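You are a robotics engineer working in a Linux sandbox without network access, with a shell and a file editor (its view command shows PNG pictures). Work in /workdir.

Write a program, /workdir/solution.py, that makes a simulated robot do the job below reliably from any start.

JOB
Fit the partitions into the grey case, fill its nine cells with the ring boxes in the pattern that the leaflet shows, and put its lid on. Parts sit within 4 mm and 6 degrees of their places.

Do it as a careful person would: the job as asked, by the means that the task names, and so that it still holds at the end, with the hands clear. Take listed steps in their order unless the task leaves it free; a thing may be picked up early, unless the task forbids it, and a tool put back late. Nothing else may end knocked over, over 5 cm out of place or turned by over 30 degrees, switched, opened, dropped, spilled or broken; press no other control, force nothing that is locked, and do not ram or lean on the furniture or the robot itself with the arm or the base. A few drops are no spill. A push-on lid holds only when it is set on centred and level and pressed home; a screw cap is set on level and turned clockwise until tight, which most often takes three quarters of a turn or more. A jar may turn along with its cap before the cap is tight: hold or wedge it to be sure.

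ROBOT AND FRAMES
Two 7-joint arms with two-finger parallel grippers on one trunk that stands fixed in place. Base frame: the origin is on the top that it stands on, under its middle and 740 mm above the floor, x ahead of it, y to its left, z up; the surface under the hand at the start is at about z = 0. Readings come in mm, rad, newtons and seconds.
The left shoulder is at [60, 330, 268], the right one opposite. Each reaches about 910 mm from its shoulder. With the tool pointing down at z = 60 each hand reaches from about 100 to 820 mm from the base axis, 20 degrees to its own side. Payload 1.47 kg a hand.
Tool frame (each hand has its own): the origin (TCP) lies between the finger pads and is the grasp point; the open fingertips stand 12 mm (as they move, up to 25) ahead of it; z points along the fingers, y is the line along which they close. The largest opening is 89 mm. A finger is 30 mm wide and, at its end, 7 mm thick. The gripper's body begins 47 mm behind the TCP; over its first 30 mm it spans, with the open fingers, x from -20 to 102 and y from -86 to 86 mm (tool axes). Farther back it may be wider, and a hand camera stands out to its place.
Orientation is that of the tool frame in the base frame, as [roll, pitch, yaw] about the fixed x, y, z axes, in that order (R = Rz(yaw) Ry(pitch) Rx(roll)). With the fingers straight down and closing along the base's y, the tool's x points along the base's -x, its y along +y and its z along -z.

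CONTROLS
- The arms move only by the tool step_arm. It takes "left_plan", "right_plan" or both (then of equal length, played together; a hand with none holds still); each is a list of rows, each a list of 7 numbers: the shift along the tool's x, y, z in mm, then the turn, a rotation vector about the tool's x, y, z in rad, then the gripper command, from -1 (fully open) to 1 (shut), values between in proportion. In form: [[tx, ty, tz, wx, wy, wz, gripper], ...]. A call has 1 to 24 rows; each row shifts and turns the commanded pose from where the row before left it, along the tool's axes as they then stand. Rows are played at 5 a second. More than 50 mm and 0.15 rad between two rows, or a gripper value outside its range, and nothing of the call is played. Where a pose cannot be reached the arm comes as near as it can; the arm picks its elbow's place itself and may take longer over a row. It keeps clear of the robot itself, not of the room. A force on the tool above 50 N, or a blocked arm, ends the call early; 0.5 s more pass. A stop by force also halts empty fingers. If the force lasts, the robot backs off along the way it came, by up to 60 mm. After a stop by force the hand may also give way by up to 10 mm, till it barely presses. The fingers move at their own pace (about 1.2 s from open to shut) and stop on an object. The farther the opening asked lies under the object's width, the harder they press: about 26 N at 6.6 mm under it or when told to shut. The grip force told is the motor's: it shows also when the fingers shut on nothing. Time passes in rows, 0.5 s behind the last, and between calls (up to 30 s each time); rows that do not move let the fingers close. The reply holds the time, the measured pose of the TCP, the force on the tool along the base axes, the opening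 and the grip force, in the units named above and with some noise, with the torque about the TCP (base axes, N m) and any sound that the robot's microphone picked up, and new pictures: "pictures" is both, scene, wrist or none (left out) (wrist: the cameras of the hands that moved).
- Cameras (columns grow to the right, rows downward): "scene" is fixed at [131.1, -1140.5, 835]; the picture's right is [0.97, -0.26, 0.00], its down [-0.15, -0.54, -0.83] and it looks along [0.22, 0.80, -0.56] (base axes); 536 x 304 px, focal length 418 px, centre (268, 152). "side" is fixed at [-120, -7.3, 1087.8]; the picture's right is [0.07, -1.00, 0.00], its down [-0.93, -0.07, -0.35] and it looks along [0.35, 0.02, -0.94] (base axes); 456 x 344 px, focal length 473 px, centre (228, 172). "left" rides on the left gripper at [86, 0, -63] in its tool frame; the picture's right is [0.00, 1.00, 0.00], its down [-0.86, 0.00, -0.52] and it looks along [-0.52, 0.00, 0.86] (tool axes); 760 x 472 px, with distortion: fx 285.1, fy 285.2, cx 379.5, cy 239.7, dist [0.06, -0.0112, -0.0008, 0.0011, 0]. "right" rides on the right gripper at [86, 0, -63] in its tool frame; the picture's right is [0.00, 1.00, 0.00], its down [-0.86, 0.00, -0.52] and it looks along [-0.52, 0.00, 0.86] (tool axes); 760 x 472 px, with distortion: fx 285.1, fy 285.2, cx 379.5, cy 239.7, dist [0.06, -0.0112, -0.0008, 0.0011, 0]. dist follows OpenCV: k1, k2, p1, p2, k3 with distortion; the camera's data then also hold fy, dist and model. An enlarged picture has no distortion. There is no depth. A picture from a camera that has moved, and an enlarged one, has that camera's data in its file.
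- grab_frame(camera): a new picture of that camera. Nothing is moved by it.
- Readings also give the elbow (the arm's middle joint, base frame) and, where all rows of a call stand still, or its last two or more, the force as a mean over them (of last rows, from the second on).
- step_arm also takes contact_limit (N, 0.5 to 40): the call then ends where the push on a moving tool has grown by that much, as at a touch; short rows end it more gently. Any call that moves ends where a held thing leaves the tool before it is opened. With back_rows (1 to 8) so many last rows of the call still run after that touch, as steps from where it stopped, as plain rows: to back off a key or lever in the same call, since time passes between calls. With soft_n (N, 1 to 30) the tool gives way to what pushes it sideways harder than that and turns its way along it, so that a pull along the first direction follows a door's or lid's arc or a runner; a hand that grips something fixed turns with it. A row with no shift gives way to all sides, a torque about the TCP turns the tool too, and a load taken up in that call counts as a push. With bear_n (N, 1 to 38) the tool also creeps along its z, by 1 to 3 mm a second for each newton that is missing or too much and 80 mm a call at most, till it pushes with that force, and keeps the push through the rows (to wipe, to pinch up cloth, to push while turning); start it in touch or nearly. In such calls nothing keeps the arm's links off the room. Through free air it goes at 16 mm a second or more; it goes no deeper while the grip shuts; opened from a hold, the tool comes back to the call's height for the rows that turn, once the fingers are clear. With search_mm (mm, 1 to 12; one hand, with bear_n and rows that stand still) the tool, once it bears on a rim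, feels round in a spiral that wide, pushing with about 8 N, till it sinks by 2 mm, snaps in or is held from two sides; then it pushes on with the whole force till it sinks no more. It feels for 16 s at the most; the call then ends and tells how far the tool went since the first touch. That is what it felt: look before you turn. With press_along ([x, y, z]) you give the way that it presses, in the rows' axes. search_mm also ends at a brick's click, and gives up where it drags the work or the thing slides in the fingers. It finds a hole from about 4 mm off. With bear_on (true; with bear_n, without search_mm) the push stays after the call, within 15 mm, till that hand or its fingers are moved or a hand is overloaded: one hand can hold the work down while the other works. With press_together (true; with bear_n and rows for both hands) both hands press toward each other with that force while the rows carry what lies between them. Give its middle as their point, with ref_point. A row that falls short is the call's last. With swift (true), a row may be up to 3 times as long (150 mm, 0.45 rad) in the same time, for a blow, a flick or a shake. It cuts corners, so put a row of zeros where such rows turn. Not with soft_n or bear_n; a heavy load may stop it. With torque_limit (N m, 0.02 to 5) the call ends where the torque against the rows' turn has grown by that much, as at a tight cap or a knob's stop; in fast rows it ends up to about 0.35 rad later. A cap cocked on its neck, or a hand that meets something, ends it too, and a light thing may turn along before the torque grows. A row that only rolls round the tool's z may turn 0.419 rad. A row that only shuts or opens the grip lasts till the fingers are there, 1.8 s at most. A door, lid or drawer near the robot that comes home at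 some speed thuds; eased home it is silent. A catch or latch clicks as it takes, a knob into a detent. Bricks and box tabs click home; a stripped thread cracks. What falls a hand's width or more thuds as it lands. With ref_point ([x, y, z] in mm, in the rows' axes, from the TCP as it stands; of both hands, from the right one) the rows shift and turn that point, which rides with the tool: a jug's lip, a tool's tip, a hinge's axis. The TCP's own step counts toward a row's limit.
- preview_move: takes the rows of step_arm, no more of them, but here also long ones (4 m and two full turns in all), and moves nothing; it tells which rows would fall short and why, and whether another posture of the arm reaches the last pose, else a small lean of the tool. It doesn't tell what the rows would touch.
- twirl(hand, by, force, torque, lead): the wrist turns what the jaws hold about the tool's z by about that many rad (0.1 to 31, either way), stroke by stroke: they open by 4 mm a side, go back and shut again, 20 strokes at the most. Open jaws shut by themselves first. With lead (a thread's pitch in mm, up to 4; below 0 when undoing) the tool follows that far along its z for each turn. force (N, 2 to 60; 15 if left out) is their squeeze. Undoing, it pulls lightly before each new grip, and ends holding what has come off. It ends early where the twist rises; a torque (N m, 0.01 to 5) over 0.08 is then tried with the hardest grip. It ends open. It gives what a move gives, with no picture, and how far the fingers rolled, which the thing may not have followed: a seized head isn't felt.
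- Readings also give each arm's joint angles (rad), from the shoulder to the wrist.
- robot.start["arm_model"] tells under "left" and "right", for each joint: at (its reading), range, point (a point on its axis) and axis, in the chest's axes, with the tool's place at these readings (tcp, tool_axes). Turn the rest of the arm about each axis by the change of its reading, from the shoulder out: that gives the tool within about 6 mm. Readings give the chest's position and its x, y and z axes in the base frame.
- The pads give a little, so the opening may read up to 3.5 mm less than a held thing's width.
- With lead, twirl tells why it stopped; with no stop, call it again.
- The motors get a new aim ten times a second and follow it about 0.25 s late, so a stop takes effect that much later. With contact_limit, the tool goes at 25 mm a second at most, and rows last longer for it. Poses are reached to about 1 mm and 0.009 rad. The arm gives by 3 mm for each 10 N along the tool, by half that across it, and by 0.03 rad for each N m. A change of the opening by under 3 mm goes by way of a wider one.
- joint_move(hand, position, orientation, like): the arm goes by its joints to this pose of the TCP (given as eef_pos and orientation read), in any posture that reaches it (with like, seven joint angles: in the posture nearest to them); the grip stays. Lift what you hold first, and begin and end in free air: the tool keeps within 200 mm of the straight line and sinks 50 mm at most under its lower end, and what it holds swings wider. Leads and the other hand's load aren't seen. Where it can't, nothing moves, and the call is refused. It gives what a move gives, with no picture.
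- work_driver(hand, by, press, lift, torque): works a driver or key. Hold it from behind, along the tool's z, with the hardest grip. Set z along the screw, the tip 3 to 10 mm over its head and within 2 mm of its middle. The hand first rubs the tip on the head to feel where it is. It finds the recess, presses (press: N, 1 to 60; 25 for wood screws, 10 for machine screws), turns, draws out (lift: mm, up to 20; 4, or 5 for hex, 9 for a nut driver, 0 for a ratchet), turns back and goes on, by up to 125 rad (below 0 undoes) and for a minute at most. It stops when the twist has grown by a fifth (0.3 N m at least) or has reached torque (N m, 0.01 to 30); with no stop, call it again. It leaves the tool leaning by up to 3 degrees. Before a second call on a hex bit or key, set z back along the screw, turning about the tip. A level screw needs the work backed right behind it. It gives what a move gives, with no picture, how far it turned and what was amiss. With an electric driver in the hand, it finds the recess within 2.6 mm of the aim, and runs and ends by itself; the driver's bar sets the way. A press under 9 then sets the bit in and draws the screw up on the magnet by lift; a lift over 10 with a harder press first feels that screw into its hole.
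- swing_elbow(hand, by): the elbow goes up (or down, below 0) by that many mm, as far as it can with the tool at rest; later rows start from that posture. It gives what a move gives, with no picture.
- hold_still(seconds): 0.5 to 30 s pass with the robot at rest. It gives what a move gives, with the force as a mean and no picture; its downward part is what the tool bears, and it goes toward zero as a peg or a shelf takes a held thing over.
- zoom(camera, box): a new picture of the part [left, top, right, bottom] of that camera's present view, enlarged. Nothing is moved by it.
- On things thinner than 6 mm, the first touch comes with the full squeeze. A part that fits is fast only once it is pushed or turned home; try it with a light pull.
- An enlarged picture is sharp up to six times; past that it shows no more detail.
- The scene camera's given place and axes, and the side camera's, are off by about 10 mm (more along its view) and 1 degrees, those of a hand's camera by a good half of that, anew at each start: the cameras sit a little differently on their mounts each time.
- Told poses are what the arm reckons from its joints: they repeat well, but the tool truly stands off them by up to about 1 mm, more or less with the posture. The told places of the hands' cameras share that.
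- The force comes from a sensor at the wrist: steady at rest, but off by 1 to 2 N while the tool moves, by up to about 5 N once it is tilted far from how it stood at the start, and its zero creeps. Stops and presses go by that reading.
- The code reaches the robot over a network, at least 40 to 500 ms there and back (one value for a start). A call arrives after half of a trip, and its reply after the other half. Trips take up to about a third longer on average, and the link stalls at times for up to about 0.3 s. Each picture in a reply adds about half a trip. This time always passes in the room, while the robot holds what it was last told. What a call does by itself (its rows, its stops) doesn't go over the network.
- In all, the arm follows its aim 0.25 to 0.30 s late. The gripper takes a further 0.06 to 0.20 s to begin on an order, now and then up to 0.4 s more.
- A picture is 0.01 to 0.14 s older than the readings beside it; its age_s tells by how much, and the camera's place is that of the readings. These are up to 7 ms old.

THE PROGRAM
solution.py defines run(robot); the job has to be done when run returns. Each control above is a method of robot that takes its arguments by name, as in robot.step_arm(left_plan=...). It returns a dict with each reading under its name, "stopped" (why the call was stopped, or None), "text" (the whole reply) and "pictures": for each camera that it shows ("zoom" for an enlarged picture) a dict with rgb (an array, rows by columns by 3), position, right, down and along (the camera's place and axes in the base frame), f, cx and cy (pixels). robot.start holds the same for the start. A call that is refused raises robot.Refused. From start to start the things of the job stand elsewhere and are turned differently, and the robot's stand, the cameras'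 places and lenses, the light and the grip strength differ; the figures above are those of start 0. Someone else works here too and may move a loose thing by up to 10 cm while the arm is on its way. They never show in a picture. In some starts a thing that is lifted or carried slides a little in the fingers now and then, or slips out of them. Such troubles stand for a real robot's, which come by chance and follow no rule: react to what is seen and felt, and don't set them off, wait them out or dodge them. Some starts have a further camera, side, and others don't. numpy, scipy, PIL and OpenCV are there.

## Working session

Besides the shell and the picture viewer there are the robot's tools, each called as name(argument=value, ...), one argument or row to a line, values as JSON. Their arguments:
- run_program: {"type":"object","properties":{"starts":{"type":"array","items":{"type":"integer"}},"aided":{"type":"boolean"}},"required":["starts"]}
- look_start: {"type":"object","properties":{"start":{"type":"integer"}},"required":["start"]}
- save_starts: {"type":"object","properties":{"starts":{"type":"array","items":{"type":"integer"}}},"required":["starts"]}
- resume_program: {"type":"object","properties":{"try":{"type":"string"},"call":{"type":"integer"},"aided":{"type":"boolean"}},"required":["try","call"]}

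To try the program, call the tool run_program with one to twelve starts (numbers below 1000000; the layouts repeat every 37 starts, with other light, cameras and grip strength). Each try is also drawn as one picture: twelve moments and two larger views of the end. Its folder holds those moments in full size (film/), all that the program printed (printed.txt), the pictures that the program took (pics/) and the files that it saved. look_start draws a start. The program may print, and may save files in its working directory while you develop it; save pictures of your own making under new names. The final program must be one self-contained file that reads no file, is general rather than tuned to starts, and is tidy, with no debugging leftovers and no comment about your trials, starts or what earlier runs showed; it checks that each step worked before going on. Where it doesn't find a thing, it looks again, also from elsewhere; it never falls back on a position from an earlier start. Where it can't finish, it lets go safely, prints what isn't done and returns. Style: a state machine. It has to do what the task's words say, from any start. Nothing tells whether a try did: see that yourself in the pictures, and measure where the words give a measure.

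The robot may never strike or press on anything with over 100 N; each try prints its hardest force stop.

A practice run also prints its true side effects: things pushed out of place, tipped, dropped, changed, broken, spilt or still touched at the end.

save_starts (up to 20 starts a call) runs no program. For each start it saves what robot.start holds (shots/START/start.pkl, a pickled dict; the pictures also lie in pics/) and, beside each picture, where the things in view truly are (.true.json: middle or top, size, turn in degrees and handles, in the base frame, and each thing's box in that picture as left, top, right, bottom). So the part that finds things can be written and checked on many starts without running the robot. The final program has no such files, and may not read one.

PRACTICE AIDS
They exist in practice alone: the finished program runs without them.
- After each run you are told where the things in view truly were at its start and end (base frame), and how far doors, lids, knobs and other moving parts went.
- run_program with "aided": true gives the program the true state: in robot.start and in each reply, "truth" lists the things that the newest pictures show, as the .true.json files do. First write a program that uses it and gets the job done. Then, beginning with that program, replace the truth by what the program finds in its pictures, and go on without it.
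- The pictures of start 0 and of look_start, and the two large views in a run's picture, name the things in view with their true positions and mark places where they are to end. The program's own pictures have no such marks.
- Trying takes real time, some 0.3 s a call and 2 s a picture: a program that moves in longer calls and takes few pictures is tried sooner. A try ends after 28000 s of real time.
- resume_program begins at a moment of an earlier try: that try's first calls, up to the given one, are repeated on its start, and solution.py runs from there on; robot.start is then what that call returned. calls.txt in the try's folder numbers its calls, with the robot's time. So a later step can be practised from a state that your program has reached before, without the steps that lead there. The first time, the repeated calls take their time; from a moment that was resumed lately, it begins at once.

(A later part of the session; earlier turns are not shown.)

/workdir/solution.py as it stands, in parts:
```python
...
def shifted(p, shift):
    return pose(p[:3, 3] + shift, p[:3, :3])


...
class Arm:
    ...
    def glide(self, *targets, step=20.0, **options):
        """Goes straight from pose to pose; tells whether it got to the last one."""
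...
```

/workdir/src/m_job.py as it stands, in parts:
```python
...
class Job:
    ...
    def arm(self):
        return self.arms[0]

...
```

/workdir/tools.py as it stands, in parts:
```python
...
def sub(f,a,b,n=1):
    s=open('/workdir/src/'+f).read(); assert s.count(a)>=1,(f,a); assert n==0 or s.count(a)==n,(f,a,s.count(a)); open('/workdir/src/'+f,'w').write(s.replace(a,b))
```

```bash
cd /workdir && cat src/m_job.py
```

```text
# ---------------------------------------------------------------- the job

CLEARANCE = 9.0
BARRED = 12  # a pick that the robot's guard forbids counts as so many failures
IN_HOLDER = np.array([1.2, 1.2, 1.2, 0.003, 0.003, 0.006])


class Job:
    """The state machine. Each state is a method that gives the next one; after a Trouble, recover takes over."""

    def __init__(self, robot):
        readings = dict(robot.start)
        self.robot = robot
        self.arms = [Arm(robot, name, readings) for name in ("right", "left")]  # the one in use comes first
        self.table = Table()
        self.survey = None
        self.room_views, self.leaflet_views = [], []
        self.sighting = None  # a view, and the place in it of what may be a fallen part
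        self.seat, self.transfer = None, None
        self.held = None  # the pose of the part in the hand, in the tool frame
        self.lid_spot = None
        self.shunned = []
        self.troubles = 0

    def run(self):
        state = self.find_case
        while state is not None:
            try:
                state = state()
            except Exception as trouble:
                print(f"{state.__name__}: {trouble}")
                self.troubles += 1
                state = self.recover if self.troubles < 40 else self.finish
                if self.troubles > 43:
                    break
        left = [str(seat) for seat in self.table.seats if seat.part is None] if self.table.seats else ["the whole job"]
        print("Not done: " + "; ".join(left) if left else "The case is packed and its lid is on.")

    # ------------------------------------------------------------ what the states use

    @property
    def arm(self):
        return self.arms[0]

    def use(self, arm):
        """Gets the other arm out of the way."""
        self.arms.sort(key=lambda other: other is not arm)
        self.park(self.arms[1])

    def park(self, arm):
        if np.abs(arm.joints - arm.parking).max() > 0.3:
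            self.travel(arm, arm.parking)

    def travel(self, arm, joints):
        carried = self.transfer.part if len(arm.load) else None
        for retry in range(4):
            space = space_for(arm, self.arms[self.arm is arm], self.table, without=carried)
            way = space.route(arm.joints, joints, retry) or []
            try:
                for leg in [leg for a, b in zip([arm.joints] + way, way) for leg in arm.legs(a, b)]:
                    if not arm.joint_move(leg):
                        raise Trouble(arm.readings["stopped"])
                    if np.abs(arm.joints - leg).max() > 0.5:
                        break
            except self.robot.Refused:
                continue
            if apart(arm.pose, arm.chain.tool(joints))[0] < 10:
                return
        raise NoWay(f"no way was found for the {arm.name} arm")

    def look(self, arm=None):
        arm = arm or self.arm
        return View(self.robot.grab_frame(camera=arm.name)["pictures"][arm.name], arm)

    def look_round(self, arm, point, height):
        """Views of the point from up to four sides."""
        views = []
        for yaw, aside, higher in ((0, -85, 25), (0, 85, 25), (math.pi / 2, 0, 0), (-math.pi / 2, 0, 0)):
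            yaws = yaw + np.array([0, -0.35, 0.35])
            _, joints = viewpoint(arm, self.arms[self.arm is arm], self.table, point, height + higher, yaws, aside)
            if joints is not None:
                self.use(arm)
                with contextlib.suppress(NoWay):
                    self.travel(arm, joints)
                    views.append(self.look())
        return views

    def look_from_above(self, point, heights=(240, 170, 320), arms=None):
        """A view of the point by the arm that gets there more easily; None if neither does."""
        best = math.inf, None, None
        for (rank, height), (arm, other) in itertools.product(enumerate(heights), itertools.permutations(self.arms)):
            extra = 1.5 * rank + 2 * (arm is not self.arm)
            if arm in (arms or self.calibrated) and best[0] > extra + 1:
                cost, joints = viewpoint(arm, other, self.table, point, height, ALL_ROUND)
                best = min(best, (cost + extra, arm, joints), key=lambda option: option[0])
        if best[1] is None:
            return None
        self.use(best[1])
        self.travel(*best[1:])
        return self.look()

    @property
    def calibrated(self):
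        return [arm for arm in self.arms if arm.calibrated]

    def note_room(self, views):
        """Finds the walls and the leaflet; views of a calibrated camera count for more."""
        self.room_views += views
        doubt = [0 if view.arm.calibrated else 1 for view in self.room_views]
        self.table.reach = np.max([table_reach(view) - 20 * less for view, less in zip(self.room_views, doubt)], 0)
        feet = [(*find_leaflet(view, self.table.reach[0]), less) for view, less in zip(self.room_views, doubt)]
        self.table.leaflet = max(feet, key=lambda foot: foot[0] * (1 - 0.15 * foot[2]))[1]
        for arm in self.arms:
            arm.choose_parking(self.table.walls())

    def note_parts(self, view, kinds=tuple(HALF)):
        self.survey.note(view)
        self.table.reach = np.maximum(self.table.reach, table_reach(view))
        found = parts_in(view, self.table, view.eye, min(520, 1.5 * view.eye[2]), kinds)
        self.table.note(found)
        return found

    def note_case(self, view, blocks=()):
        """Measures the case anew; its holder leaves it little play. Once boxes hide the rim, a view counts half."""
        arm, tall = view.arm, [block for part in self.table.parts if part.kind == "box" for block in part.blocks]
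        fit = Fit([view], case_edges, arm.case, IN_HOLDER, (6, 3, 2), tall + list(blocks))
        if fit.quality(25) > 0.6:
            arm.case = toward(arm.case, levelled(fit.pose @ pose(UP * CASE_RIM), 0), 1 if self.seat.kind in NOTCH else 0.5)
        self.table.set_case(arm.case)

    def measure(self, view, part):
        """The pose of a part that should stand where it was last seen, or None."""
        if part.kind == "box" and tilt_of(part.pose) > 0.15:
            place = fit_held_box(view, part.colour, part.pose, (2, 2, 2, 0.03, 0.03, 0.03))
            if place is not None:
                place[:3, 3] = place_on_level(view, place, max(part.pose[2, 3], np.abs(place[2, :3]) @ part.half))
        elif part.kind == "box":
            found = [box for box in find_boxes(view, Sheet(part.pose[:3, 3] * (1, 1, 0), 35, 1.5), part.pose[2, 3])
                     if box.colour == part.colour and apart(box.pose, part.pose)[0] < 25]
            if not found:
                return None
            place = resting(view, found[0].pose, part.half, part.half[2] + CASE_FLOOR * self.table.in_case(part.pose[:3, 3]))
        elif part.kind == "lid":
            place = fit_lid(view, part.pose, (5, 5, 5, 0.03, 0.03, 0.03))
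            place = None if place is None else resting(view, place, part.half, part.half[2])
        else:
            place = fit_partition(view, part.kind, part.pose, (4, 3, 0, 0, 0, 0.02))
        return None if place is None else turned_like(place, part.pose)

    def measure_held(self, view):
        """The pose of the part in the hand: it can have slid along the pads and turned between them."""
        part, expected = self.transfer.part, view.tool @ self.held
        closing = np.abs(view.tool[:3, 1] @ expected[:3, :3]) > 0.7
        loose = np.r_[np.where(closing, 1.0, 4.0), np.where(closing, 0.06, 0.012)]
        if part.kind == "box":
            return fit_held_box(view, part.colour, expected, loose)
        if part.kind == "lid":
            return fit_lid(view, expected, loose)
        return fit_partition(view, part.kind, expected, (4, 1, 0, 0, 0, 0.015))

    def plan(self, parts, goal):
        """The best transfer of one of the parts, or None."""
        best = None
        for part in parts:
            best = direct_transfer(self.arms, self.table, part, goal, self.shunned, best.cost if best else math.inf) or best
        for part in parts:
            if best is None and part.kind in NOTCH and tilt_of(part.pose) > 0.4:
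                best = handed_transfer(self.arms, self.table, part, goal, self.shunned)
                if best is None or self.seat.tries % 4 == 3:
                    best = drag_transfer(self.arms, self.table, part, len(self.shunned)) or best
            if best is None and part.kind == "box" and self.table.astray(part):
                spots = self.survey.free_spots(goal[:3, 3])[self.seat.tries % 3:]
                for box in [part] + self.table.packed_round(part):
                    best = best or aside_transfer(self.arms, self.table, box, spots, self.shunned)
        return best

    @property
    def gripping(self):
        return abs(self.arm.width - self.transfer.grasp.width + 0.5) < min(4.0, 0.6 * self.transfer.grasp.width)

    def check_grip(self):
        if not self.gripping:
            raise Trouble(f"the {self.transfer.part} is not between the fingers")

    def lose(self, part):
        self.survey.suspect(part.pose[:3, 3])
        self.table.forget(part)
        for seat in self.table.seats:
            seat.searches *= not seat.takes(part)

    def take_hold(self):
        self.held = self.transfer.grasp.squared(inverse(self.arm.pose) @ self.transfer.part.pose)
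        self.arm.load = moved_balls(self.held, block_balls(self.transfer.part.half))

    def goal(self):
        """Where the part in the hand is to go, by the newest measure of the case."""
        return turned_like(self.table.case @ self.seat.local, self.transfer.goal)

    def tool_for(self, place):
        return place @ inverse(self.held)

    def lower(self, *places, limit):
        """Takes the held part through the poses and on till it is felt to stand; tells how high above the last it is."""
        self.arm.glide(*map(self.tool_for, places), self.tool_for(raised(places[-1], -12)), step=4, contact_limit=limit)
        self.check_grip()
        return (self.arm.pose @ self.held)[2, 3] - places[-1][2, 3]

    def let_go(self):
        arm, transfer = self.arm, self.transfer
        if self.held is not None:
            transfer.part.pose = arm.pose @ self.held
        self.held, arm.load = None, arm.load[:0]
        arm.grip(transfer.grasp.release)
        arm.glide(raised(arm.aim, 60), step=15)

    def in_place(self, seat, place):
        off = inverse(self.table.case @ seat.local) @ turned_like(place, self.table.case @ seat.local)
        slack = 1 + 0.08 * min(seat.tries, 4)
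        height, tilt = {"box": (3.0, 0.07), "lid": (3.0, 0.03)}.get(seat.kind, (5.5, 0.065))
        return (np.linalg.norm(off[:2, 3]) < 2.7 * slack and abs(off[2, 3]) < height * slack
                and abs(yaw_of(off)) < 0.075 * slack and tilt_of(off) < tilt * slack)

    # ------------------------------------------------------------ states: getting to know the table

    def find_case(self):
        views = [View(self.robot.start["pictures"][arm.name], arm) for arm in self.arms]
        self.note_room(views)
        fit = find_case(views, least=45)
        for x, y in ((330, 0), (330, 300), (330, -250), (330, 520), (520, 150), (150, 150)):
            if fit is None:
                view = self.look_from_above(np.array([x, y, 0.0]), (360, 420), self.arms)
                if view is not None:
                    self.note_room([view])
                    fit = find_case([view])
        if fit is None:
            print("The case was not found.")
            return self.finish
        self.table.set_case(fit.start)
        self.survey = Survey(self.table)
        return self.calibrate

    def calibrate(self):
        """Each camera looks at the case from several sides to learn how it truly sits on its hand."""
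        for arm in [arm for arm in self.arms if not arm.calibrated]:
            views = self.look_round(arm, self.table.case[:3, 3] + UP * CASE_RIM, 235)
            fits = [fit for fit in (find_case([view]) for view in views) if fit is not None]
            if len(fits) >= 3 - (self.troubles > 2):
                joint = calibrate(fits)
                arm.calibrated = joint.quality(150) > 0.7
                if arm.calibrated:
                    arm.case = joint.pose
                    self.table.set_case(joint.pose)
                    self.note_room(views[:2])
                    self.leaflet_views += views
                    for view in views:
                        self.note_parts(view)
                else:
                    arm.mount_error = np.zeros(6)
        if not self.calibrated:
            raise Trouble("no camera got enough views of the case")
        return self.read_leaflet

    def read_leaflet(self):
        """The leaflet stands behind the case. Its pattern counts as read when most views agree on it, two at least."""
        leaflet = self.table.leaflet
        patterns = [] if leaflet is None else list(filter(None, (read_pattern(view, leaflet) for view in self.leaflet_views)))
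        pattern = max(patterns, key=patterns.count, default=None)
        if patterns.count(pattern) >= max(2, 0.7 * len(patterns)):
            self.table.seats = seats_in_order(pattern)
            return self.choose
        if self.troubles > 8:
            print("The leaflet could not be read.")
            return self.finish
        arm = self.calibrated[self.troubles % len(self.calibrated)]
        views = self.look_round(arm, apply(self.table.case, (60, 0, 0)), 200 + 20 * self.troubles)
        self.note_room(views)
        self.leaflet_views += views
        raise Trouble("more views of the leaflet were needed")

    def search(self):
        self.seat.searches += 1
        view = self.look_from_above(self.survey.next_spot(self.seat))
        if view is None:
            return self.choose
        self.note_parts(view, ("box", "lid") if self.survey.disturbed else tuple(HALF))
        if self.survey.disturbed and self.table.missing(self.seat):
            self.sighting = view, spot_fallen(view, self.table, Part(self.seat.kind, None, self.seat.colour))
            return self.choose if self.sighting[1] is None else self.examine
        return self.choose

    def examine(self):
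        """Looks at a fallen part from several sides to learn how it lies."""
        view, rough = self.sighting
        view = view or self.look_from_above(rough[:3, 3])
        views = [] if view is None else [view] + self.look_round(view.arm, rough[:3, 3], 180)
        for view in views:
            self.note_parts(view, ("box",))
        known = [part for part in self.table.loose(self.seat) if part.kind == "box" and apart(part.pose, rough)[0] < 30]
        part = known[0] if known else Part(self.seat.kind, None, self.seat.colour)
        self.table.forget(part)
        if self.table.missing(self.seat):
            place = fit_fallen(views, self.table, part, rough) if len(views) > 1 else None
            part.pose, part.seen_from = part.pose if place is None else place, 0.0
< truncated lines 306-325 >
...            self.sighting, part.seen_from = (None, part.pose), 0.0
                return self.examine
            strays = list(filter(self.table.astray, loose))
            others = [part for part in loose if part not in strays]
            self.transfer = self.plan(near, goal) if near else self.plan(strays, goal) or self.plan(others, goal)
            if self.transfer and self.seat.kind == "lid":
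                return self.clear_lid
            if self.transfer:
                return self.drag if self.transfer.dragged else self.pinch_up if self.transfer.onward else self.approach
            if loose and self.seat.tries < 2:
                break
        return self.reconsider if stage else self.finish

    def reconsider(self):
        """As far as is known, there is no way to any part for the seat: one of them is looked at anew."""
        loose = self.table.loose(self.seat)
        if not loose:
            return self.search
        self.seat.tries += 1
        part = loose[self.seat.tries % len(loose)]
        self.lose(part)
        self.sighting = None, part.pose
        return self.examine

    def clear_lid(self):
        """A lid that has come down on the case may have moved boxes, so it first goes back to where it lay."""
        lid = self.transfer.part
        if lid.pose[2, 3] < lid.half[2] + 5 or not self.table.in_case(lid.pose[:3, 3], lid.half[0]):
            self.lid_spot = lid.pose if self.lid_spot is None else self.lid_spot
            return self.inspect
        if self.lid_spot is not None and self.seat.tries < 6:
            back = direct_transfer(self.arms, self.table, lid, self.lid_spot, self.shunned, math.inf)
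            if back:
                self.transfer, back.aside = back, True
        return self.approach

    def inspect(self):
        """Before the lid goes on: are all nine boxes still in their places?"""
        self.use(self.transfer.arm)
        unchecked = [seat for seat in self.table.seats if seat.kind == "box"]
        for height in (170, 230):
            view = self.look_from_above(self.table.case[:3, 3] + UP * CASE_RIM, (height, 290), [self.arm]) if unchecked else None
            if view is not None:
                self.note_case(view)
                for seat in list(unchecked):
                    place = self.measure(view, seat.part)
                    if place is not None:
                        unchecked.remove(seat)
                        seat.part.pose = place
                        seat.part = seat.part if self.in_place(seat, place) else None
        for seat in unchecked:
            self.lose(seat.part)
        return self.approach if all(seat.part for seat in self.table.seats if seat.kind != "lid") else self.choose

    def approach(self):
        """Goes over the part and makes sure of where it and its neighbours stand."""
        transfer, part = self.transfer, self.transfer.part
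        self.use(transfer.arm)
        if abs(self.arm.opening - transfer.grasp.opening) > 0.5:
            self.arm.grip(transfer.grasp.opening)
        if failures(self.shunned, *transfer.attempt) < BARRED and not self.arm.may_reach(part.pose @ transfer.grasp.local):
            self.shunned += [transfer.attempt] * BARRED
            return self.choose
        self.travel(self.arm, transfer.over_part)
        view = self.look()
        place = self.measure(view, part)
        if place is None:
            self.lose(part)
        self.note_parts(view, ("box", "lid") if place is None else ("box",))
        if place is None:
            raise Trouble(f"the {part} is not where it was")
        part.pose, part.seen_from = place, np.linalg.norm(place[:3, 3] - view.eye)
        distance, angle = apart(place, transfer.origin)
        pick, grasp = place @ transfer.grasp.local, transfer.grasp
        if distance > 10 or angle > 0.15 or finger_gap(pick, (grasp.opening, grasp.width), self.table.things(part)) < 0.5:
            raise Trouble(f"the {part} or its neighbour stands otherwise than was thought")
        return self.reach

    def reach(self):
        """Lowers the open fingers round the part, and looks whether one that stands free on the table is still there."""
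        arm, part = self.arm, self.transfer.part
        pick = part.pose @ self.transfer.grasp.local
        if not arm.glide(withdrawn(pick, 40), pick, step=10, contact_limit=6):
            raise Trouble(f"the fingers did not get down to the {part}")
        if part.kind in NOTCH or self.table.in_case(part.pose[:3, 3]) or tilt_of(part.pose) > 0.15:
            return self.grasp
        view = self.look()
        place = fit_held_box(view, part.colour, part.pose, (3, 3, 0, 0, 0, 0.05)) if part.kind == "box" else self.measure(view, part)
        if place is None and self.seat.tries < 2 or place is not None and not np.allclose(apart(place, part.pose), 0, atol=(3.5, 0.1)):
            raise Trouble(f"the {part} is no longer between the fingers")
        return self.grasp

    def grasp(self):
        arm, transfer = self.arm, self.transfer
        arm.grip(0)
        if not self.gripping and not self.table.doubtful(transfer.part):
            self.lose(transfer.part)
        self.check_grip()
        transfer.origin = transfer.part.pose
        self.take_hold()
        lifted = arm.glide(raised(arm.aim, 62), step=10, contact_limit=15)
        self.check_grip()
        if not lifted:
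            raise Trouble(f"the {transfer.part} did not come up freely")
        return self.carry

    def carry(self):
        self.travel(self.arm, self.transfer.over_goal)
        self.check_grip()
        return self.hand_over if self.transfer.onward else self.set_aside if self.transfer.aside else self.line_up

    def line_up(self):
        """Holds the part just over its place and measures both in one picture, till they are in line."""
        part = self.transfer.part
        height = {"box": 43, "lid": 25}.get(part.kind, CASE_RIM - CASE_FLOOR) + CLEARANCE
        for _ in range(3):
            hover = self.tool_for(raised(self.goal(), height))
            if not self.arm.glide(hover, step=10, contact_limit=6):
                raise Trouble(f"the {part} could not be brought over its place")
            view = self.look()
            place = self.measure_held(view)
            if place is not None:
                self.held = inverse(view.tool) @ place
            part.pose = view.tool @ self.held
            if part.kind != "lid":
                self.note_case(view, part.blocks)
            if np.allclose(apart(self.tool_for(raised(self.goal(), height)), hover), 0, atol=(5, 0.06)):
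                break
        return {"box": self.set_box, "lid": self.set_lid}.get(part.kind, self.set_partition)

    def set_partition(self):
        """One end goes in first, well clear of its wall, and feels for that wall; then the other end clears its own."""
        half, goal, rim = self.transfer.part.half, self.goal(), CASE_RIM - CASE_FLOOR

        def entry(end, along, height, slope):
            return goal @ pose((end * along, 0, height - half[2]), rot((0, end * slope / half[0], 0))) @ pose(UP * half[2])

        def crowding(end):
            joints = self.arm.chain.follow(self.arm.joints, self.tool_for(entry(end, 0, rim, 5)))
            return math.inf if joints is None else space_for(*self.arms, self.table).crowding(joints[None])[0]

        end = sorted((1, -1), key=crowding)[self.seat.tries % 2]
        way_in = entry(end, -2.5, rim + CLEARANCE, 5), entry(end, -2.5, rim + 2, 5)
        if not self.arm.glide(*map(self.tool_for, way_in), step=3, contact_limit=4):
            return self.try_again
        if self.arm.glide(self.tool_for(entry(end, 8, rim + 2, 5)), step=0.6, contact_limit=3.5):
            return self.try_again
        along = end * (inverse(goal) @ self.arm.pose @ self.held @ pose(-UP * half[2]))[0, 3] - 0.7
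        gap = self.lower(entry(end, along, rim + 2, 5), entry(end, along, rim - 6, 0), entry(end, along, 0, 0), limit=8)
        return self.release if gap < rim - 6 else self.try_again

    def set_box(self):
        return self.release if self.lower(raised(self.goal(), 30), self.goal(), limit=5) < 6 else self.try_again

    def set_lid(self):
        return self.release if self.lower(raised(self.goal(), 18), self.goal(), limit=16) < 3 else self.try_again

    def try_again(self):
        """The part stopped short of its place: up again, still held, for a new look."""
        self.seat.tries += 1
        if self.seat.tries % 4 == 0:
            raise Trouble(f"the {self.transfer.part} does not go into its place")
        self.arm.glide(raised(self.arm.aim, 20), step=10)
        return self.line_up

    def release(self):
        self.let_go()
        return self.verify

    def verify(self):
        """Looks whether the part sits in its place; if not, it is taken up again from where it is."""
        part, goal = self.transfer.part, self.goal()
        part.pose = goal
        if part.kind in ("long", "short"):
            aside = (self.table.case[:3, 3] - goal[:3, 3]) * (1, 1, 0)
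            self.arm.glide(shifted(self.arm.aim, 60 * aside / np.linalg.norm(aside)), step=20)
        view = self.look()
        if part.kind != "lid":
            self.note_case(view)
        place = self.measure(view, part) if part.kind in ("box", "lid") else fit_seated_partition(view, part.kind, self.goal())
        if place is None:
            self.lose(part)
            raise Trouble(f"the {part} is not to be seen in its place")
        part.pose = place
        if not self.in_place(self.seat, place):
            raise Trouble(f"the {part} does not sit right")
        self.seat.part = part
        return self.choose

    # ------------------------------------------------------------ states: a part that is toppled or in the way

    def set_aside(self):
        """Lets the part down, a toppled box onto one edge; where it has settled is then looked at anew."""
        self.seat.tries += 1
        if self.lower(raised(self.transfer.goal, 25), self.transfer.goal, limit=4) > 10:
            raise Trouble(f"something is in the way of the {self.transfer.part}")
        self.let_go()
        self.lose(self.transfer.part)
        return self.choose

    def drag(self):
        """Slides a flat partition clear under a light push of the fingertips; where it went is then looked at anew."""
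        arm, transfer = self.transfer.arm, self.transfer
        self.use(arm)
        arm.grip(0)
        self.travel(arm, transfer.over_part)
        press = transfer.part.pose @ transfer.grasp.local
        if arm.glide(raised(press, 40), raised(press, 15), step=10, contact_limit=5):
            arm.glide(raised(press, -8), step=1.5, contact_limit=2)
        if abs(arm.pose[2, 3] - press[2, 3]) > 5:
            raise Trouble(f"the fingertips did not come down on the {transfer.part}")
        arm.glide(shifted(arm.aim, (transfer.goal - transfer.origin)[:3, 3]), step=4, bear_n=4)
        arm.aim = arm.pose
        arm.glide(raised(arm.aim, 60), step=15)
        self.seat.tries += 1
        self.shunned.append(transfer.attempt)
        self.lose(transfer.part)
        return self.choose

    def pinch_up(self):
        """Feels down beside both long edges to what the partition lies on."""
        arm, transfer = self.transfer.arm, self.transfer
        self.use(arm)
        arm.grip(transfer.grasp.opening)
        self.travel(arm, transfer.over_part)
        pick = transfer.part.pose @ transfer.grasp.local
        if arm.glide(raised(pick, 40), raised(pick, 22), step=10, contact_limit=5):
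            arm.glide(raised(pick, -6), step=1.5, contact_limit=3)
        if arm.pose[2, 3] > pick[2, 3] + 2.5:
            raise Trouble(f"the fingers did not get down beside the {transfer.part}")
        return self.grasp

    def hand_over(self):
        (giver, taker), part, onward = self.arms, self.transfer.part, self.transfer.onward
        part.pose = giver.pose @ self.held
        taker.grip(30)
        self.travel(taker, onward.over_part)
        place = fit_partition(self.look(taker), part.kind, part.pose, (0, 5, 0, 0, 0, 0.06))
        part.pose = part.pose if place is None else place
        pick = part.pose @ onward.grasp.local
        if taker.glide(raised(pick, 40), pick, step=10, contact_limit=6):
            taker.grip(0)
        if not 1.2 < taker.width < 8:
            taker.grip(30)
            taker.glide(raised(taker.aim, HOVER), step=15)
            self.park(taker)
            raise Trouble(f"the {taker.name} hand did not get hold of the {part}")
        giver.grip(40)
        giver.load = giver.load[:0]
        onward.origin, onward.over_part = onward.goal, onward.over_goal
        self.arms.reverse()
        self.transfer = onward
        self.take_hold()
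        giver.glide(giver.aim @ pose((0, 0, -60)), step=15)
        self.park(giver)
        self.check_grip()
        return self.carry

    # ------------------------------------------------------------ states: trouble, and the end

    def recover(self):
        """Frees the hand: a part that is still held goes back to where it was taken from, a lost one is looked for."""
        if not self.table.seats:
            return self.read_leaflet if self.calibrated else self.calibrate if self.survey else self.find_case
        arm, transfer = self.arm, self.transfer
        if transfer is not None:
            self.seat.tries += 1
            self.shunned.append(transfer.attempt)
        if self.held is not None and arm.width < 0.4 * transfer.grasp.width:
            for point in line_points(transfer.origin[:3, 3], arm.pose[:3, 3], 80):
                self.survey.suspect(point)
            transfer.part.pose = transfer.origin
            self.lose(transfer.part)
            self.held, arm.load = None, arm.load[:0]
        if self.held is not None:
            self.put_back()
        elif arm.pose[2, 3] < 100:
            if transfer is not None and arm.opening < transfer.grasp.width:
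                arm.grip(transfer.grasp.opening)
            arm.glide(raised(arm.aim, 125 - arm.pose[2, 3]), step=15)
        return self.choose

    def put_back(self):
        arm, transfer = self.arm, self.transfer
        if np.linalg.norm((arm.pose @ self.held - transfer.origin)[:2, 3]) > 15:
            arm.glide(raised(arm.aim, max(5, 115 - arm.pose[2, 3])), step=10)
            self.travel(arm, transfer.over_part)
        self.lower(raised(transfer.origin, min(40, (arm.pose @ self.held - transfer.origin)[2, 3])), transfer.origin, limit=5)
        self.let_go()

    def finish(self):
        if self.held is not None:
            if self.troubles > 41:
                self.lower(levelled(self.arm.pose @ self.held, self.transfer.part.half[2]), limit=5)
                self.let_go()
            else:
                self.put_back()
        for arm in self.arms:
            self.park(arm)
        return None


def run(robot):
    Job(robot).run()
```

resume_program(
  try="050_start40",
  call=82,
  aided=true,
)

```text
start 40: the program ran to its end; ended at 324 s after 73 calls; force stops 0; side effects: none; picture: runs/051_start40/film.png
truly, at the start (base frame, mm): long partition middle [179.0, -265.0, 17.0], turned -90.0 degrees; short partition middle [247.0, -265.0, 17.0], turned -90.0 degrees; long partition middle [213.0, -265.0, 17.0], turned -90.0 degrees; short partition middle [281.0, -265.0, 17.0], turned -90.0 degrees; red ring box middle [123.0, 202.0, 20.0], turned -53.0 degrees; green ring box middle [306.0, 423.0, 20.0], turned -57.0 degrees; blue ring box middle [79.0, -116.0, 20.0], turned -24.0 degrees; cream ring box middle [224.0, 207.0, 20.0], turned 80.0 degrees; yellow ring box middle [153.0, -32.0, 20.0], turned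 -112.0 degrees; cream ring box middle [145.0, 52.0, 20.0], turned -146.0 degrees; blue ring box middle [266.0, 285.0, 20.0], turned 15.0 degrees; green ring box middle [342.0, 220.0, 20.0], turned 81.0 degrees; red ring box middle [364.0, 314.0, 20.0], turned 70.0 degrees; window lid middle [534.0, -289.0, 24.0], turned -73.0 degrees; case leaflet middle [538.0, 95.0, 133.0], turned -90.0 degrees; trade case middle [315.0, -10.0, 13.0], turned -90.0 degrees
truly, at the end (base frame, mm): long partition middle [286.0, -11.0, 14.0], turned 90.0 degrees; short partition middle [247.0, -265.0, 17.0], turned -90.0 degrees; long partition middle [342.0, -11.0, 14.0], turned -90.0 degrees; short partition middle [281.0, -265.0, 17.0], turned -90.0 degrees; red ring box middle [123.0, 202.0, 20.0], turned -53.0 degrees; green ring box middle [306.0, 423.0, 20.0], turned -57.0 degrees; blue ring box middle [79.0, -116.0, 20.0], turned -24.0 degrees; cream ring box middle [224.0, 207.0, 20.0], turned 80.0 degrees; yellow ring box middle [152.0, -32.0, 20.0], turned -112.0 degrees; cream ring box middle [145.0, 52.0, 20.0], turned -146.0 degrees; blue ring box middle [266.0, 285.0, 20.0], turned 15.0 degrees; green ring box middle [342.0, 220.0, 20.0], turned 81.0 degrees; red ring box middle [364.0, 314.0, 20.0], turned 70.0 degrees; window lid middle [534.0, -289.0, 24.0], turned -73.0 degrees; trade case middle [314.0, -11.0, 13.0], turned -90.0 degrees; case leaflet middle [538.0, 95.0, 133.0], turned -90.0 degrees
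Not done: short partition at (0, 34) in the case; short partition at (0, -34) in the case; blue ring box at (56, 68) in the case; green ring box at (5
END t 324 calls 71 pics 18 cpu 21
```

```bash
cd /workdir && sed -n 304,328p src/m_job.py; cat src/f_plan.py; cat mkresume.py
```

```text
            place = fit_fallen(views, self.table, part, rough) if len(views) > 1 else None
            part.pose, part.seen_from = part.pose if place is None else place, 0.0
            self.table.parts += [] if part.pose is None else [part]
        return self.choose

    # ------------------------------------------------------------ states: one part

    def choose(self):
        """Plans the next part in the leaflet's order. One that has gone astray comes first, one that makes trouble waits."""
        open_seats = [seat for seat in self.table.seats if seat.part is None]
        stage = [seat for seat in open_seats if seat.kind == open_seats[0].kind and seat.tries < 10 and seat.searches < 14]
        for self.seat in sorted(stage, key=lambda seat: (not any(map(self.table.astray, self.table.loose(seat))), seat.tries // 3)):
            self.transfer, goal = None, self.table.case @ self.seat.local
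            loose = self.table.loose(self.seat)
            near = [part for part in loose if apart(part.pose, goal)[0] < 28]
            if near and self.in_place(self.seat, near[0].pose):
                self.seat.part = near[0]
                return self.choose
            if self.table.missing(self.seat) and self.seat.searches < 3:
                return self.search
            for part in filter(self.table.doubtful, loose):
                self.sighting, part.seen_from = (None, part.pose), 0.0
                return self.examine
            strays = list(filter(self.table.astray, loose))
            others = [part for part in loose if part not in strays]


# ---------------------------------------------------------------- planning a transfer

HOVER, OVER_GOAL = 75.0, 52.0
ALL_ROUND = np.radians(np.arange(0, 360, 45))
MEETINGS = (330.0, 0.0, 170.0), (330.0, 0.0, 290.0)  # where one hand may offer a part to the other
TIPPED = 0.48  # a box that is let go on an edge at this tilt settles on the side below


def space_for(arm, other, table, opening=None, without=None, other_joints=None):
    other_joints = other.joints if other_joints is None else other_joints
    balls = np.vstack([part[0] for part in all_balls(other.chain, other_joints, hull_balls(other.width))])
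    return Space(arm.chain, arm.width if opening is None else opening, arm.load,
                 table.walls(), table.stands(), table.things(without), balls)


def shaft(space, low, height, near=None):
    """A posture at that height over a pose from which the tool can go straight down to it, as (cost, joints)."""
    best = math.inf, None
    for cost, joints in space.best_postures(low, near):
        way = [joints if cost < best[0] else None]
        for fraction in (0.33, 0.67, 1.0):
            if way[-1] is not None:
                way.append(space.chain.follow(way[-1], raised(low, height * fraction)))
        if way[-1] is not None:
            crowding = space.crowding(np.array(way))
            best = min(best, (cost + crowding.max() - crowding[0], way[-1]), key=lambda option: option[0])
    return best


def finger_gap(tool_pose, openings, blocks):
    """Least gap between the tool and the blocks on its way straight down to a pose."""
    balls = np.vstack([tool_balls(opening) for opening in openings])
    return block_gap(np.array([moved_balls(raised(tool_pose, height), balls) for height in (0, 10, 20, 35, 60)]), blocks).min()


def stand_cost(table, tool_pose, opening):
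    gap = finger_gap(tool_pose, (opening,), table.stands())
    return max(0.0, 30 - gap) / 10 if gap > 6 else math.inf


class Transfer:
    """One arm takes one part, with one grasp, to one pose."""

    def __init__(self, cost, arm, part, grasp, goal, over_part, over_goal):
        self.cost, self.arm, self.part, self.grasp, self.goal = cost, arm, part, grasp, goal
        self.over_part, self.over_goal = over_part, over_goal
        self.origin = part.pose
        self.onward = None  # the other arm's transfer, if that takes the part over
        self.aside = False  # whether the goal is only a free spot on the table
        self.dragged = grasp.width == 0

    @property
    def attempt(self):
        return self.arm, self.origin @ self.grasp.local, self.grasp.opening


def failures(shunned, arm, pick, opening):
    """How often that arm has failed with much the same pick."""
    return sum(who is arm and wide == opening and np.allclose(apart(where, pick), 0, atol=(6, 0.15))
               for who, where, wide in shunned)


def best_transfer(hands, table, part, grasps, goals, shunned, limit=math.inf):
    """The best way to bring the part to one of the poses, or None; picks that keep going wrong cost more.

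    Each of the hands is (cost, arm, the other arm, its joints during the pick); after the pick the other arm is parked."""
    best, around = None, table.things(without=part)
    for grasp in sorted(grasps, key=lambda grasp: grasp.cost):
        if grasp.cost + 1.5 > limit:
            break
        pick = part.pose @ grasp.local
        gap = finger_gap(pick, (grasp.opening, grasp.width), around)
        base = grasp.cost + max(0.0, 4 - gap) / 3 + stand_cost(table, pick, grasp.opening)
        if gap < 0.8 or abs(pick[2, 1]) > 0.7 or base + 1.5 > limit:
            continue
        drops = [(goal, goal @ grasp.local) for goal in goals if finger_gap(goal @ grasp.local, (grasp.width,), around) > 0.5]
        for swap, arm, other, other_joints in hands:
            extra = swap + 2 * max(0, failures(shunned, arm, pick, grasp.opening) - 1)
            if not drops or base + extra + 1.5 > limit:
                continue
            start_cost, start = shaft(space_for(arm, other, table, grasp.opening, part, other_joints), pick, HOVER)
            space = space_for(arm, other, table, grasp.opening, part, other.parking)
            for goal, drop in drops:
                cost = base + extra + start_cost + stand_cost(table, drop, grasp.release)
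                if cost + 0.7 < limit:
                    end_cost, end = shaft(space, drop, OVER_GOAL, start)
                    if cost + end_cost < limit:
                        limit = cost + end_cost
                        best = Transfer(limit, arm, part, grasp, goal, start, end)
    return best


def single_hands(arms):
    """Either arm alone; the first is preferred."""
    return [(swap, arm, other, other.parking)
            for swap, (arm, other) in zip((0.0, 0.8), itertools.permutations(arms)) if arm.calibrated]


def direct_transfer(arms, table, part, goal, shunned, limit):
    return best_transfer(single_hands(arms), table, part, grasps_for(part), both_ways(goal), shunned, limit)


def aside_transfer(arms, table, part, spots, shunned):
    """Takes a box to one of the free spots; a toppled one is turned by one side toward upright."""
    angle, best = TIPPED * (tilt_of(part.pose) > 0.15) + math.pi / 2 * (tilt_of(part.pose) > 0.75 * math.pi), None
    for spot, axis in itertools.product(spots, np.eye(3)[:2]):
        grasps = [grasp for grasp in side_grasps(part) if abs(grasp.local[:3, 1] @ axis) > 0.9]
        tipped = [rot(UP * yaw) @ rot(axis * angle * side) for yaw in ALL_ROUND for side in (1, -1)]
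        goals = [pose(spot + UP * (np.abs(turn[2]) @ part.half), turn) for turn in tipped]
        best = best_transfer(single_hands(arms), table, part, grasps, goals, shunned, best.cost if best else math.inf) or best
    if best:
        best.aside = True
    return best


def handed_transfer(arms, table, part, goal, shunned):
    """For a partition that lies flat: one hand pinches it and holds it upright in the air, the other takes it from there."""
    pinches, cleared, best = edge_pinches(part), copy.copy(table), None
    cleared.parts = [other for other in table.parts if other is not part]
    for grasp in pinches:
        grasp.cost += 4 * sum(apart(where, part.pose @ grasp.local)[0] < 8 for _, where, _ in shunned)
    for spot, (giver, taker), yaw in itertools.product(MEETINGS, itertools.permutations(arms), (0, -0.7, 0.7)):
        limit, across = best.cost if best else math.inf, taker.chain.shoulder - giver.chain.shoulder
        meeting = max(both_ways(flat_pose(*spot, yaw)), key=lambda place: (place @ pinches[0].local)[:3, 2] @ across)
        first = best_transfer([(spot[2] / 60, giver, taker, taker.parking)], table, part, pinches, [meeting], [], limit - 2)
        if first and taker.calibrated:
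            offered = Part(part.kind, raised(first.goal, OVER_GOAL))
            first.onward = best_transfer([(first.cost, taker, giver, first.over_goal)], cleared, offered,
                                         grasps_for(offered), both_ways(goal), [], limit)
            if first.onward:
                best, first.cost, first.onward.part = first, first.onward.cost, part
    return best


def drag_transfer(arms, table, part, turn):
    """Slides a partition that lies flat to where there is room to pinch it; each turn begins with another direction."""
    around, balls = table.things(without=part)[1:] + table.stands() + table.walls(), block_balls(part.half)
    ways = np.roll([(1, 0, 0), (-1, 0, 0), (0, 1, 0), (0, -1, 0)], turn, 0) @ levelled(part.pose)[:3, :3].T
    for distance, way in itertools.product((25, 45, 70), ways):
        path = [shifted(part.pose, way * length) for length in np.linspace(0, distance, 6)]
        gaps = block_gap(np.array([moved_balls(place, balls) for place in path]), around)
        room = max(finger_gap(path[-1] @ grasp.local, (grasp.opening,), around) for grasp in edge_pinches(part))
        if gaps.min() > min(0, gaps[0]) - 1.5 and room > 5:
            transfer = best_transfer(single_hands(arms), table, part, presses(part), path[-1:], [])
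            if transfer:
                return transfer
    return None


def both_ways(goal):
    return [goal, goal @ flat_pose(0, 0, 0, math.pi)]


def viewpoint(arm, other, table, point, height, yaws, aside=0.0):
    """A posture from which the camera has the point in the part of its picture that the fingers leave free.

    Gives (cost, joints); the tool leans only if the arm would be cramped otherwise."""
    space = space_for(arm, other, table, other_joints=other.parking)
    best = math.inf, None
    for lean, yaw in itertools.product((0.0, 0.3, -0.25, 0.55), yaws):
        turn = tool_down(yaw, lean)
        sight = turn @ (-0.35, 0, 1)
        eye = point + sight * (height + 63 - point[2]) / sight[2] + turn[:, 1] * aside
        target = pose(eye - turn @ arm.mount[:3, 3], turn)
        if (best[0] > 7 * abs(lean) + 1 and not hidden(eye, point[None], table.leaflet_blocks())[0]
                and block_gap(moved_balls(target, tool_balls(arm.width)), table.things() + table.stands()) > 30):
            for cost, joints in space.best_postures(target, arm.joints, 1):
                best = min(best, (cost + 7 * abs(lean), joints), key=lambda option: option[0])
    return best
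"""python mkresume.py RUN PICINDEX SEATS_DONE x y stop : dev build that goes on from a resumed moment"""
from dev import *
import subprocess
run,idx,done=sys.argv[1],int(sys.argv[2]),int(sys.argv[3]); spot=[float(sys.argv[4]),float(sys.argv[5]),0]; stop=int(sys.argv[6])
L=pickle.load(open(f'runs/{run}/log2.pkl','rb'))
cal={r['arm']:(r['mount_error'].tolist(),r['gains'].tolist()) for r in L[:idx+1]}
for h in cal: cal[h]=([r for r in L if r['arm']==h][-1]['mount_error'].tolist(),cal[h][1])
import re
line=[l for l in open(f'runs/{run}/log.txt') if 'leaflet' in l and 'reach' in l][-1]
nums=lambda s:[float(x) for x in re.findall(r'-?\d+\.?\d*',s)]
lf=nums(line.split('leaflet')[1].split('tilt')[0]); reach=nums(line.split('reach')[1].split(']')[0])
subprocess.run('./mkdev.sh')
open('solution.py','a').write(f'''

def resumed(self):
    self.now = "resumed"
    self.table.set_case(np.array({L[idx]['case'].tolist()}))
    self.table.leaflet, self.table.reach = flat_pose({lf[0]}, {lf[1]}, 0, math.radians({lf[3]})), np.array({reach})
    self.survey = Survey(self.table)
    self.table.seats = seats_in_order(("blue","green","red","cream","yellow","cream","red","green","blue"))
    for arm in self.arms:
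        error, gains = {cal}[arm.name]
        arm.mount_error, arm.gains, arm.calibrated, arm.case = np.array(error), np.array(gains, np.float32), True, self.table.case
        arm.choose_parking(self.table.walls())
        arm.opening = arm.width
    for seat in self.table.seats[:{done}]:
        seat.part = Part(seat.kind, self.table.case @ seat.local, seat.colour)
        self.table.parts.append(seat.part)
    self.table.fence = self.table.case[1, 3] - 480
    self.arms.sort(key=lambda arm: arm.pose[2, 3])
    self.survey.suspect(np.array({spot}))
    return self.choose


DevJob.find_case = resumed
STOP_AFTER = {stop}
''')
```

```bash
cd /workdir && cat runs/051_start40/printed.txt | cut -c1-200; cat runs/051_start40/log.txt | cut -c1-220 | head -80
```

```text
Not done: short partition at (0, 34) in the case; short partition at (0, -34) in the case; blue ring box at (56, 68) in the case; green ring box at (5
END t 324 calls 71 pics 18 cpu 21 
[0s #0] choose
[0s #0] search
    pic 2 call 2 tool [188.  -28.3 240.2]
    saw 5, known 6
      blue ring box [  78.2 -115.4   20. ] err [-0.8  0.6  0. ] yaw 0.3
      red ring box [121.9 202.6  20. ] err [-1.1  0.6  0. ] yaw -0.2
      cream ring box [143.9  52.9  20. ] err [-1.1  0.9  0. ] yaw 0.3
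      yellow ring box [151.7 -30.8  20. ] err [-0.3  1.2  0. ] yaw -0.1
      lid [ 536.2 -290.1   14. ] err [ 2.2 -1.1  0. ] yaw -0.1
[172s #2] examine
    pic 3 call 4 tool [ 197.5 -107.7  205.2]
    pic 4 call 6 tool [197.4  62.2 205.6]
    pic 5 call 8 tool [202.9 -21.7 180.3]
    pic 6 call 10 tool [204.8 -25.7 180.8]
    saw 4, known 6
    saw 2, known 6
    saw 3, known 6
    saw 4, known 6
    saw 3, known 6
    sighting [204.7 -24.4   0. ] yaw 90.0 tilt 0.0
    last part long partition [202.  -25.3   2.2] yaw 89.9 tilt 91.8 err [-1.   1.7  0.2] yaw -0.1 [([203.0, -27.0, 2.0], 90), ([342.0, -11.0, 14.0], 0)]
    cpu 4.1
[186s #10] choose
    -> long partition at (-28, 0) in the case: left cost 2.2 from [202.  -25.3   2.2] yaw 89.9 tilt 91.8 grasp [ -0.1 -26.1  -0.8] w 0 open 0 tilt 92
[186s #10] drag
    #14 stopped step_arm: stopped in row 13 (left hand): the force on the tool changed by as much as was asked; the commanded pose now lies on the row's line, as far along as the tool got pos [201.4 -25.   27.3] F [-0.2 
[205s #16] choose
[205s #16] search
    pic 7 call 18 tool [187.4 -28.5 240.6]
    saw 5, known 6
      blue ring box [  78.  -115.6   20. ] err [-1.   0.4  0. ] yaw 0.3
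      red ring box [121.7 202.6  20. ] err [-1.3  0.6  0. ] yaw -0.1
      cream ring box [143.6  52.8  20. ] err [-1.4  0.8  0. ] yaw 0.3
      yellow ring box [151.5 -31.   20. ] err [-0.5  1.   0. ] yaw -0.1
      lid [ 535.7 -290.3   14. ] err [ 1.7 -1.3  0. ] yaw -0.1
[207s #18] examine
    pic 8 call 20 tool [ 198.8 -126.4  205.1]
    pic 9 call 22 tool [198.5  43.9 205.5]
    pic 10 call 24 tool [204.3 -40.6 180.7]
    pic 11 call 26 tool [206.8 -43.5 180.1]
    saw 4, known 6
    saw 2, known 6
    saw 3, known 6
    saw 4, known 6
    saw 3, known 6
    sighting [206.  -42.4   0. ] yaw 90.0 tilt 0.0
    last part long partition [203.1 -41.6   2.8] yaw 89.9 tilt 95.0 err [-0.9  1.4  0.8] yaw -0.1 [([204.0, -43.0, 2.0], 90), ([342.0, -11.0, 14.0], 0)]
    cpu 3.9
[220s #26] choose
    -> long partition at (-28, 0) in the case: left cost 2.2 from [203.1 -41.6   2.8] yaw 89.9 tilt 95.0 grasp [ -0.  -26.5   3.7] w 0 open 0 tilt 95
[220s #26] drag
    #30 stopped step_arm: stopped in row 14 (left hand): the force on the tool changed by as much as was asked; the commanded pose now lies on the row's line, as far along as the tool got pos [197.1 -41.6  27.3] F [-0.2 
[239s #32] choose
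[239s #32] search
    pic 12 call 34 tool [187.5 -38.1 240.2]
    saw 5, known 6
      blue ring box [  78.3 -115.4   20. ] err [-0.7  0.6  0. ] yaw 0.3
      red ring box [122.  202.7  20. ] err [-1.   0.7  0. ] yaw -0.0
      cream ring box [143.9  53.   20. ] err [-1.1  1.   0. ] yaw 0.3
      yellow ring box [151.8 -30.7  20. ] err [-0.2  1.3  0. ] yaw -0.2
      lid [ 536.2 -289.9   14. ] err [ 2.2 -0.9  0. ] yaw -0.1
[241s #34] examine
    pic 13 call 36 tool [ 199.1 -145.5  205.3]
    pic 14 call 38 tool [198.9  24.6 205.2]
    pic 15 call 40 tool [205.3 -59.  180.9]
    pic 16 call 42 tool [205.9 -63.  180.3]
    saw 4, known 6
    saw 2, known 6
    saw 3, known 6
    saw 4, known 6
    saw 3, known 6
    sighting [206.3 -61.9   0. ] yaw 90.0 tilt 0.0
    last part long partition [204.2 -61.    2.6] yaw 89.9 tilt 95.2 err [-0.8  1.   0.6] yaw -0.1 [([205.0, -62.0, 2.0], 90), ([342.0, -11.0, 14.0], 0)]
    cpu 4.7
[253s #42] choose
    -> long partition at (-28, 0) in the case: right cost 10.0 from [204.2 -61.    2.6] yaw 89.9 tilt 95.2 grasp [-85.5 -23.4  -2.1] w 22.0 open 32.0 tilt 95
       onward left meeting [330.   0. 170.] yaw 40.1 tilt 0.0 grasp [20.  -0.  21.7] tilt 0
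[253s #42] pinch_up
    #48 stopped step_arm: stopped in row 18 (right hand): the force on the tool changed by as much as was asked; the commanded pose now lies on the row's line, as far along as the tool got pos [ 203.9 -146.4   24.8] F [0
[279s #48] grasp
```

View /workdir/runs/051_start40/film.png

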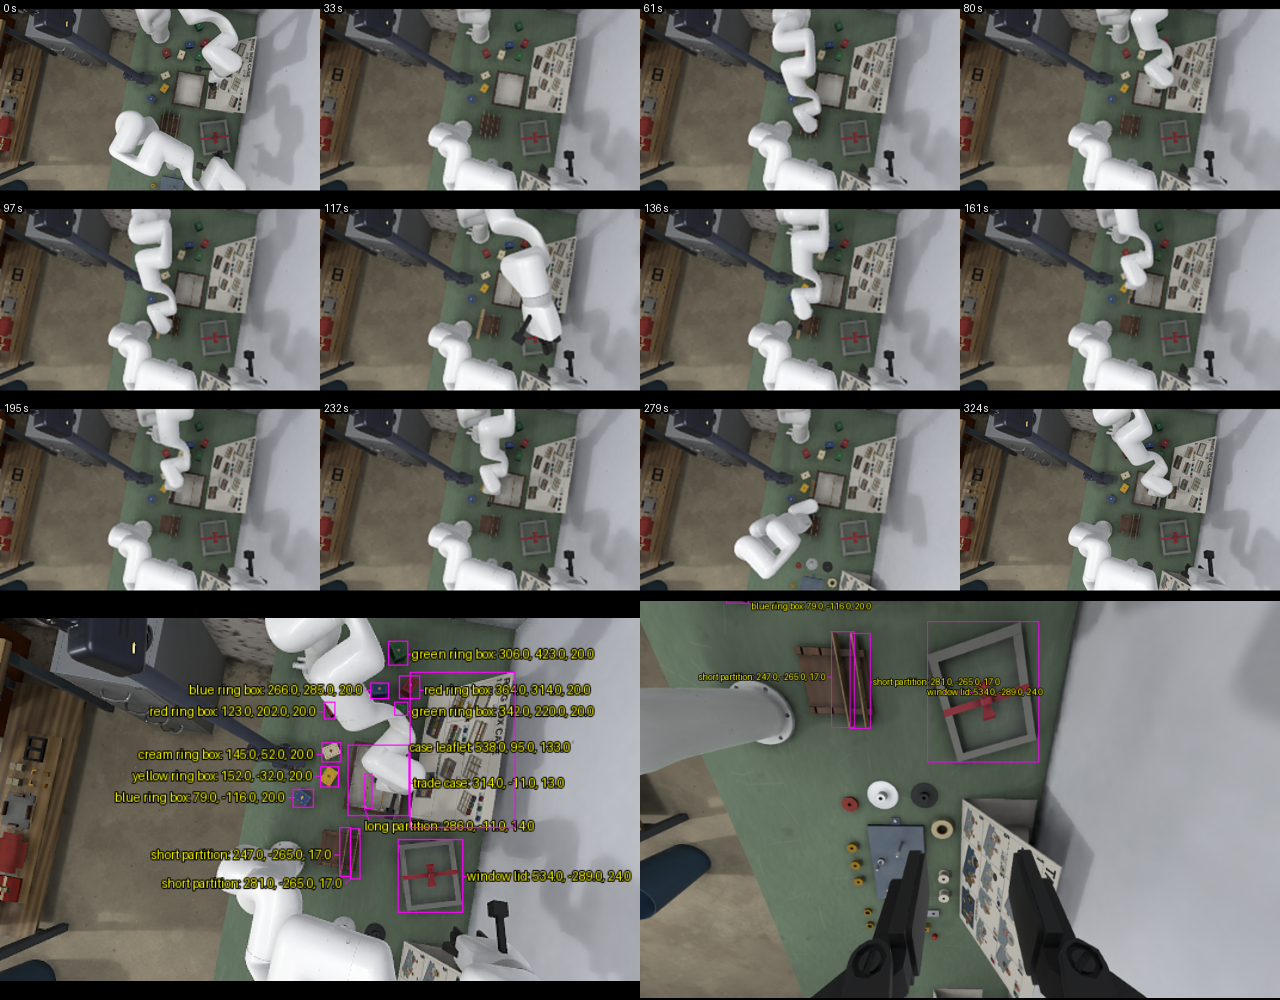

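```bash
cd /workdir && python - <<'E'
from tools import *
sub('m_job.py','''        arm.glide(shifted(arm.aim, (transfer.goal - transfer.origin)[:3, 3]), step=4, bear_n=4)
''','''        stroke = (transfer.goal - transfer.origin)[:3, 3]
        arm.glide(shifted(arm.aim, stroke * (1 + DRAG_LAG / np.linalg.norm(stroke))), step=4, bear_n=4)
''')
sub('m_job.py','''CLEARANCE = 9.0
''','''CLEARANCE = 9.0
DRAG_LAG = 7.0  # how far a dragged part stays behind the fingertips
''')
E
cat runs/050_start70/calls.txt | sed -n 48,60p | cut -c1-160; grep -n "pic 1[3-7] " runs/050_start70/log.txt; python mkresume.py 050_start70 15 1 273 -316 3; tail -3 solution.py; grep -n STOP_AFTER tail.py
```

```text
48 106.5 s step_arm
49 109.9 s step_arm
50 112.5 s step_arm
51 113.8 s step_arm
52 115.1 s step_arm
53 116.5 s step_arm
54 116.6 s grab_frame
55 119.3 s joint_move
56 119.4 s grab_frame
57 126.2 s joint_move
58 126.2 s grab_frame
59 128.4 s joint_move
60 128.5 s grab_frame
86:    pic 13 call 41 tool [ 227.6 -296.3  113.9]
93:    pic 14 call 47 tool [390.5 -41.6  67.8]
102:    pic 15 call 54 tool [331.4 -39.3  96. ]
108:    pic 16 call 56 tool [ 276.6 -304.4  240.3]
112:    pic 17 call 58 tool [ 261.  -237.1  205.5]

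DevJob.find_case = resumed
STOP_AFTER = 3
7:STOP_AFTER = 99
129:        if name == "choose" and sum(seat.part is not None for seat in self.table.seats) >= STOP_AFTER:
```

resume_program(
  try="050_start70",
  call=54,
  aided=true,
)

```text
start 70: the program ran to its end; ended at 253 s after 84 calls; force stops 0; side effects: none; picture: runs/052_start70/film.png
truly, at the start (base frame, mm): long partition middle [229.0, -315.0, 17.0], turned -90.0 degrees; short partition middle [297.0, -315.0, 17.0], turned -90.0 degrees; long partition middle [263.0, -315.0, 17.0], turned -90.0 degrees; short partition middle [331.0, -315.0, 17.0], turned -90.0 degrees; red ring box middle [430.0, 331.0, 20.0], turned 54.0 degrees; green ring box middle [260.0, 271.0, 20.0], turned 156.0 degrees; blue ring box middle [331.0, 193.0, 20.0], turned -167.0 degrees; cream ring box middle [128.0, 195.0, 20.0], turned 99.0 degrees; yellow ring box middle [420.0, 129.0, 20.0], turned -47.0 degrees; cream ring box middle [154.0, 30.0, 20.0], turned -22.0 degrees; blue ring box middle [347.0, 392.0, 20.0], turned 48.0 degrees; green ring box middle [174.0, -108.0, 20.0], turned -4.0 degrees; red ring box middle [205.0, 183.0, 20.0], turned -117.0 degrees; window lid middle [543.0, -376.0, 24.0], turned -112.0 degrees; case leaflet middle [599.0, 3.0, 133.0], turned -92.0 degrees; trade case middle [365.0, -60.0, 13.0], turned -90.0 degrees
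truly, at the end (base frame, mm): long partition middle [392.0, -59.0, 14.0], turned -90.0 degrees; short partition middle [298.0, -316.0, 17.0], turned -90.0 degrees; long partition middle [331.0, -60.0, 25.0], turned 88.0 degrees; short partition middle [331.0, -315.0, 17.0], turned -90.0 degrees; red ring box middle [430.0, 331.0, 20.0], turned 54.0 degrees; green ring box middle [260.0, 271.0, 20.0], turned 156.0 degrees; blue ring box middle [331.0, 193.0, 20.0], turned -167.0 degrees; cream ring box middle [128.0, 195.0, 20.0], turned 99.0 degrees; yellow ring box middle [420.0, 129.0, 20.0], turned -47.0 degrees; cream ring box middle [154.0, 30.0, 20.0], turned -22.0 degrees; blue ring box middle [347.0, 392.0, 20.0], turned 48.0 degrees; green ring box middle [174.0, -108.0, 20.0], turned -4.0 degrees; red ring box middle [205.0, 183.0, 20.0], turned -117.0 degrees; window lid middle [543.0, -376.0, 24.0], turned -112.0 degrees
try_again: the long partition does not go into its place
try_again: the long partition does not go into its place
grasp: the long partition is not between the fingers
Not done: long partition at (-28, 0) in the case; short partition at (0, 34) in the case; short partition at (0, -34) in the case; blue ring box at (5
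END t 253 calls 82 pics 14 cpu 9
```

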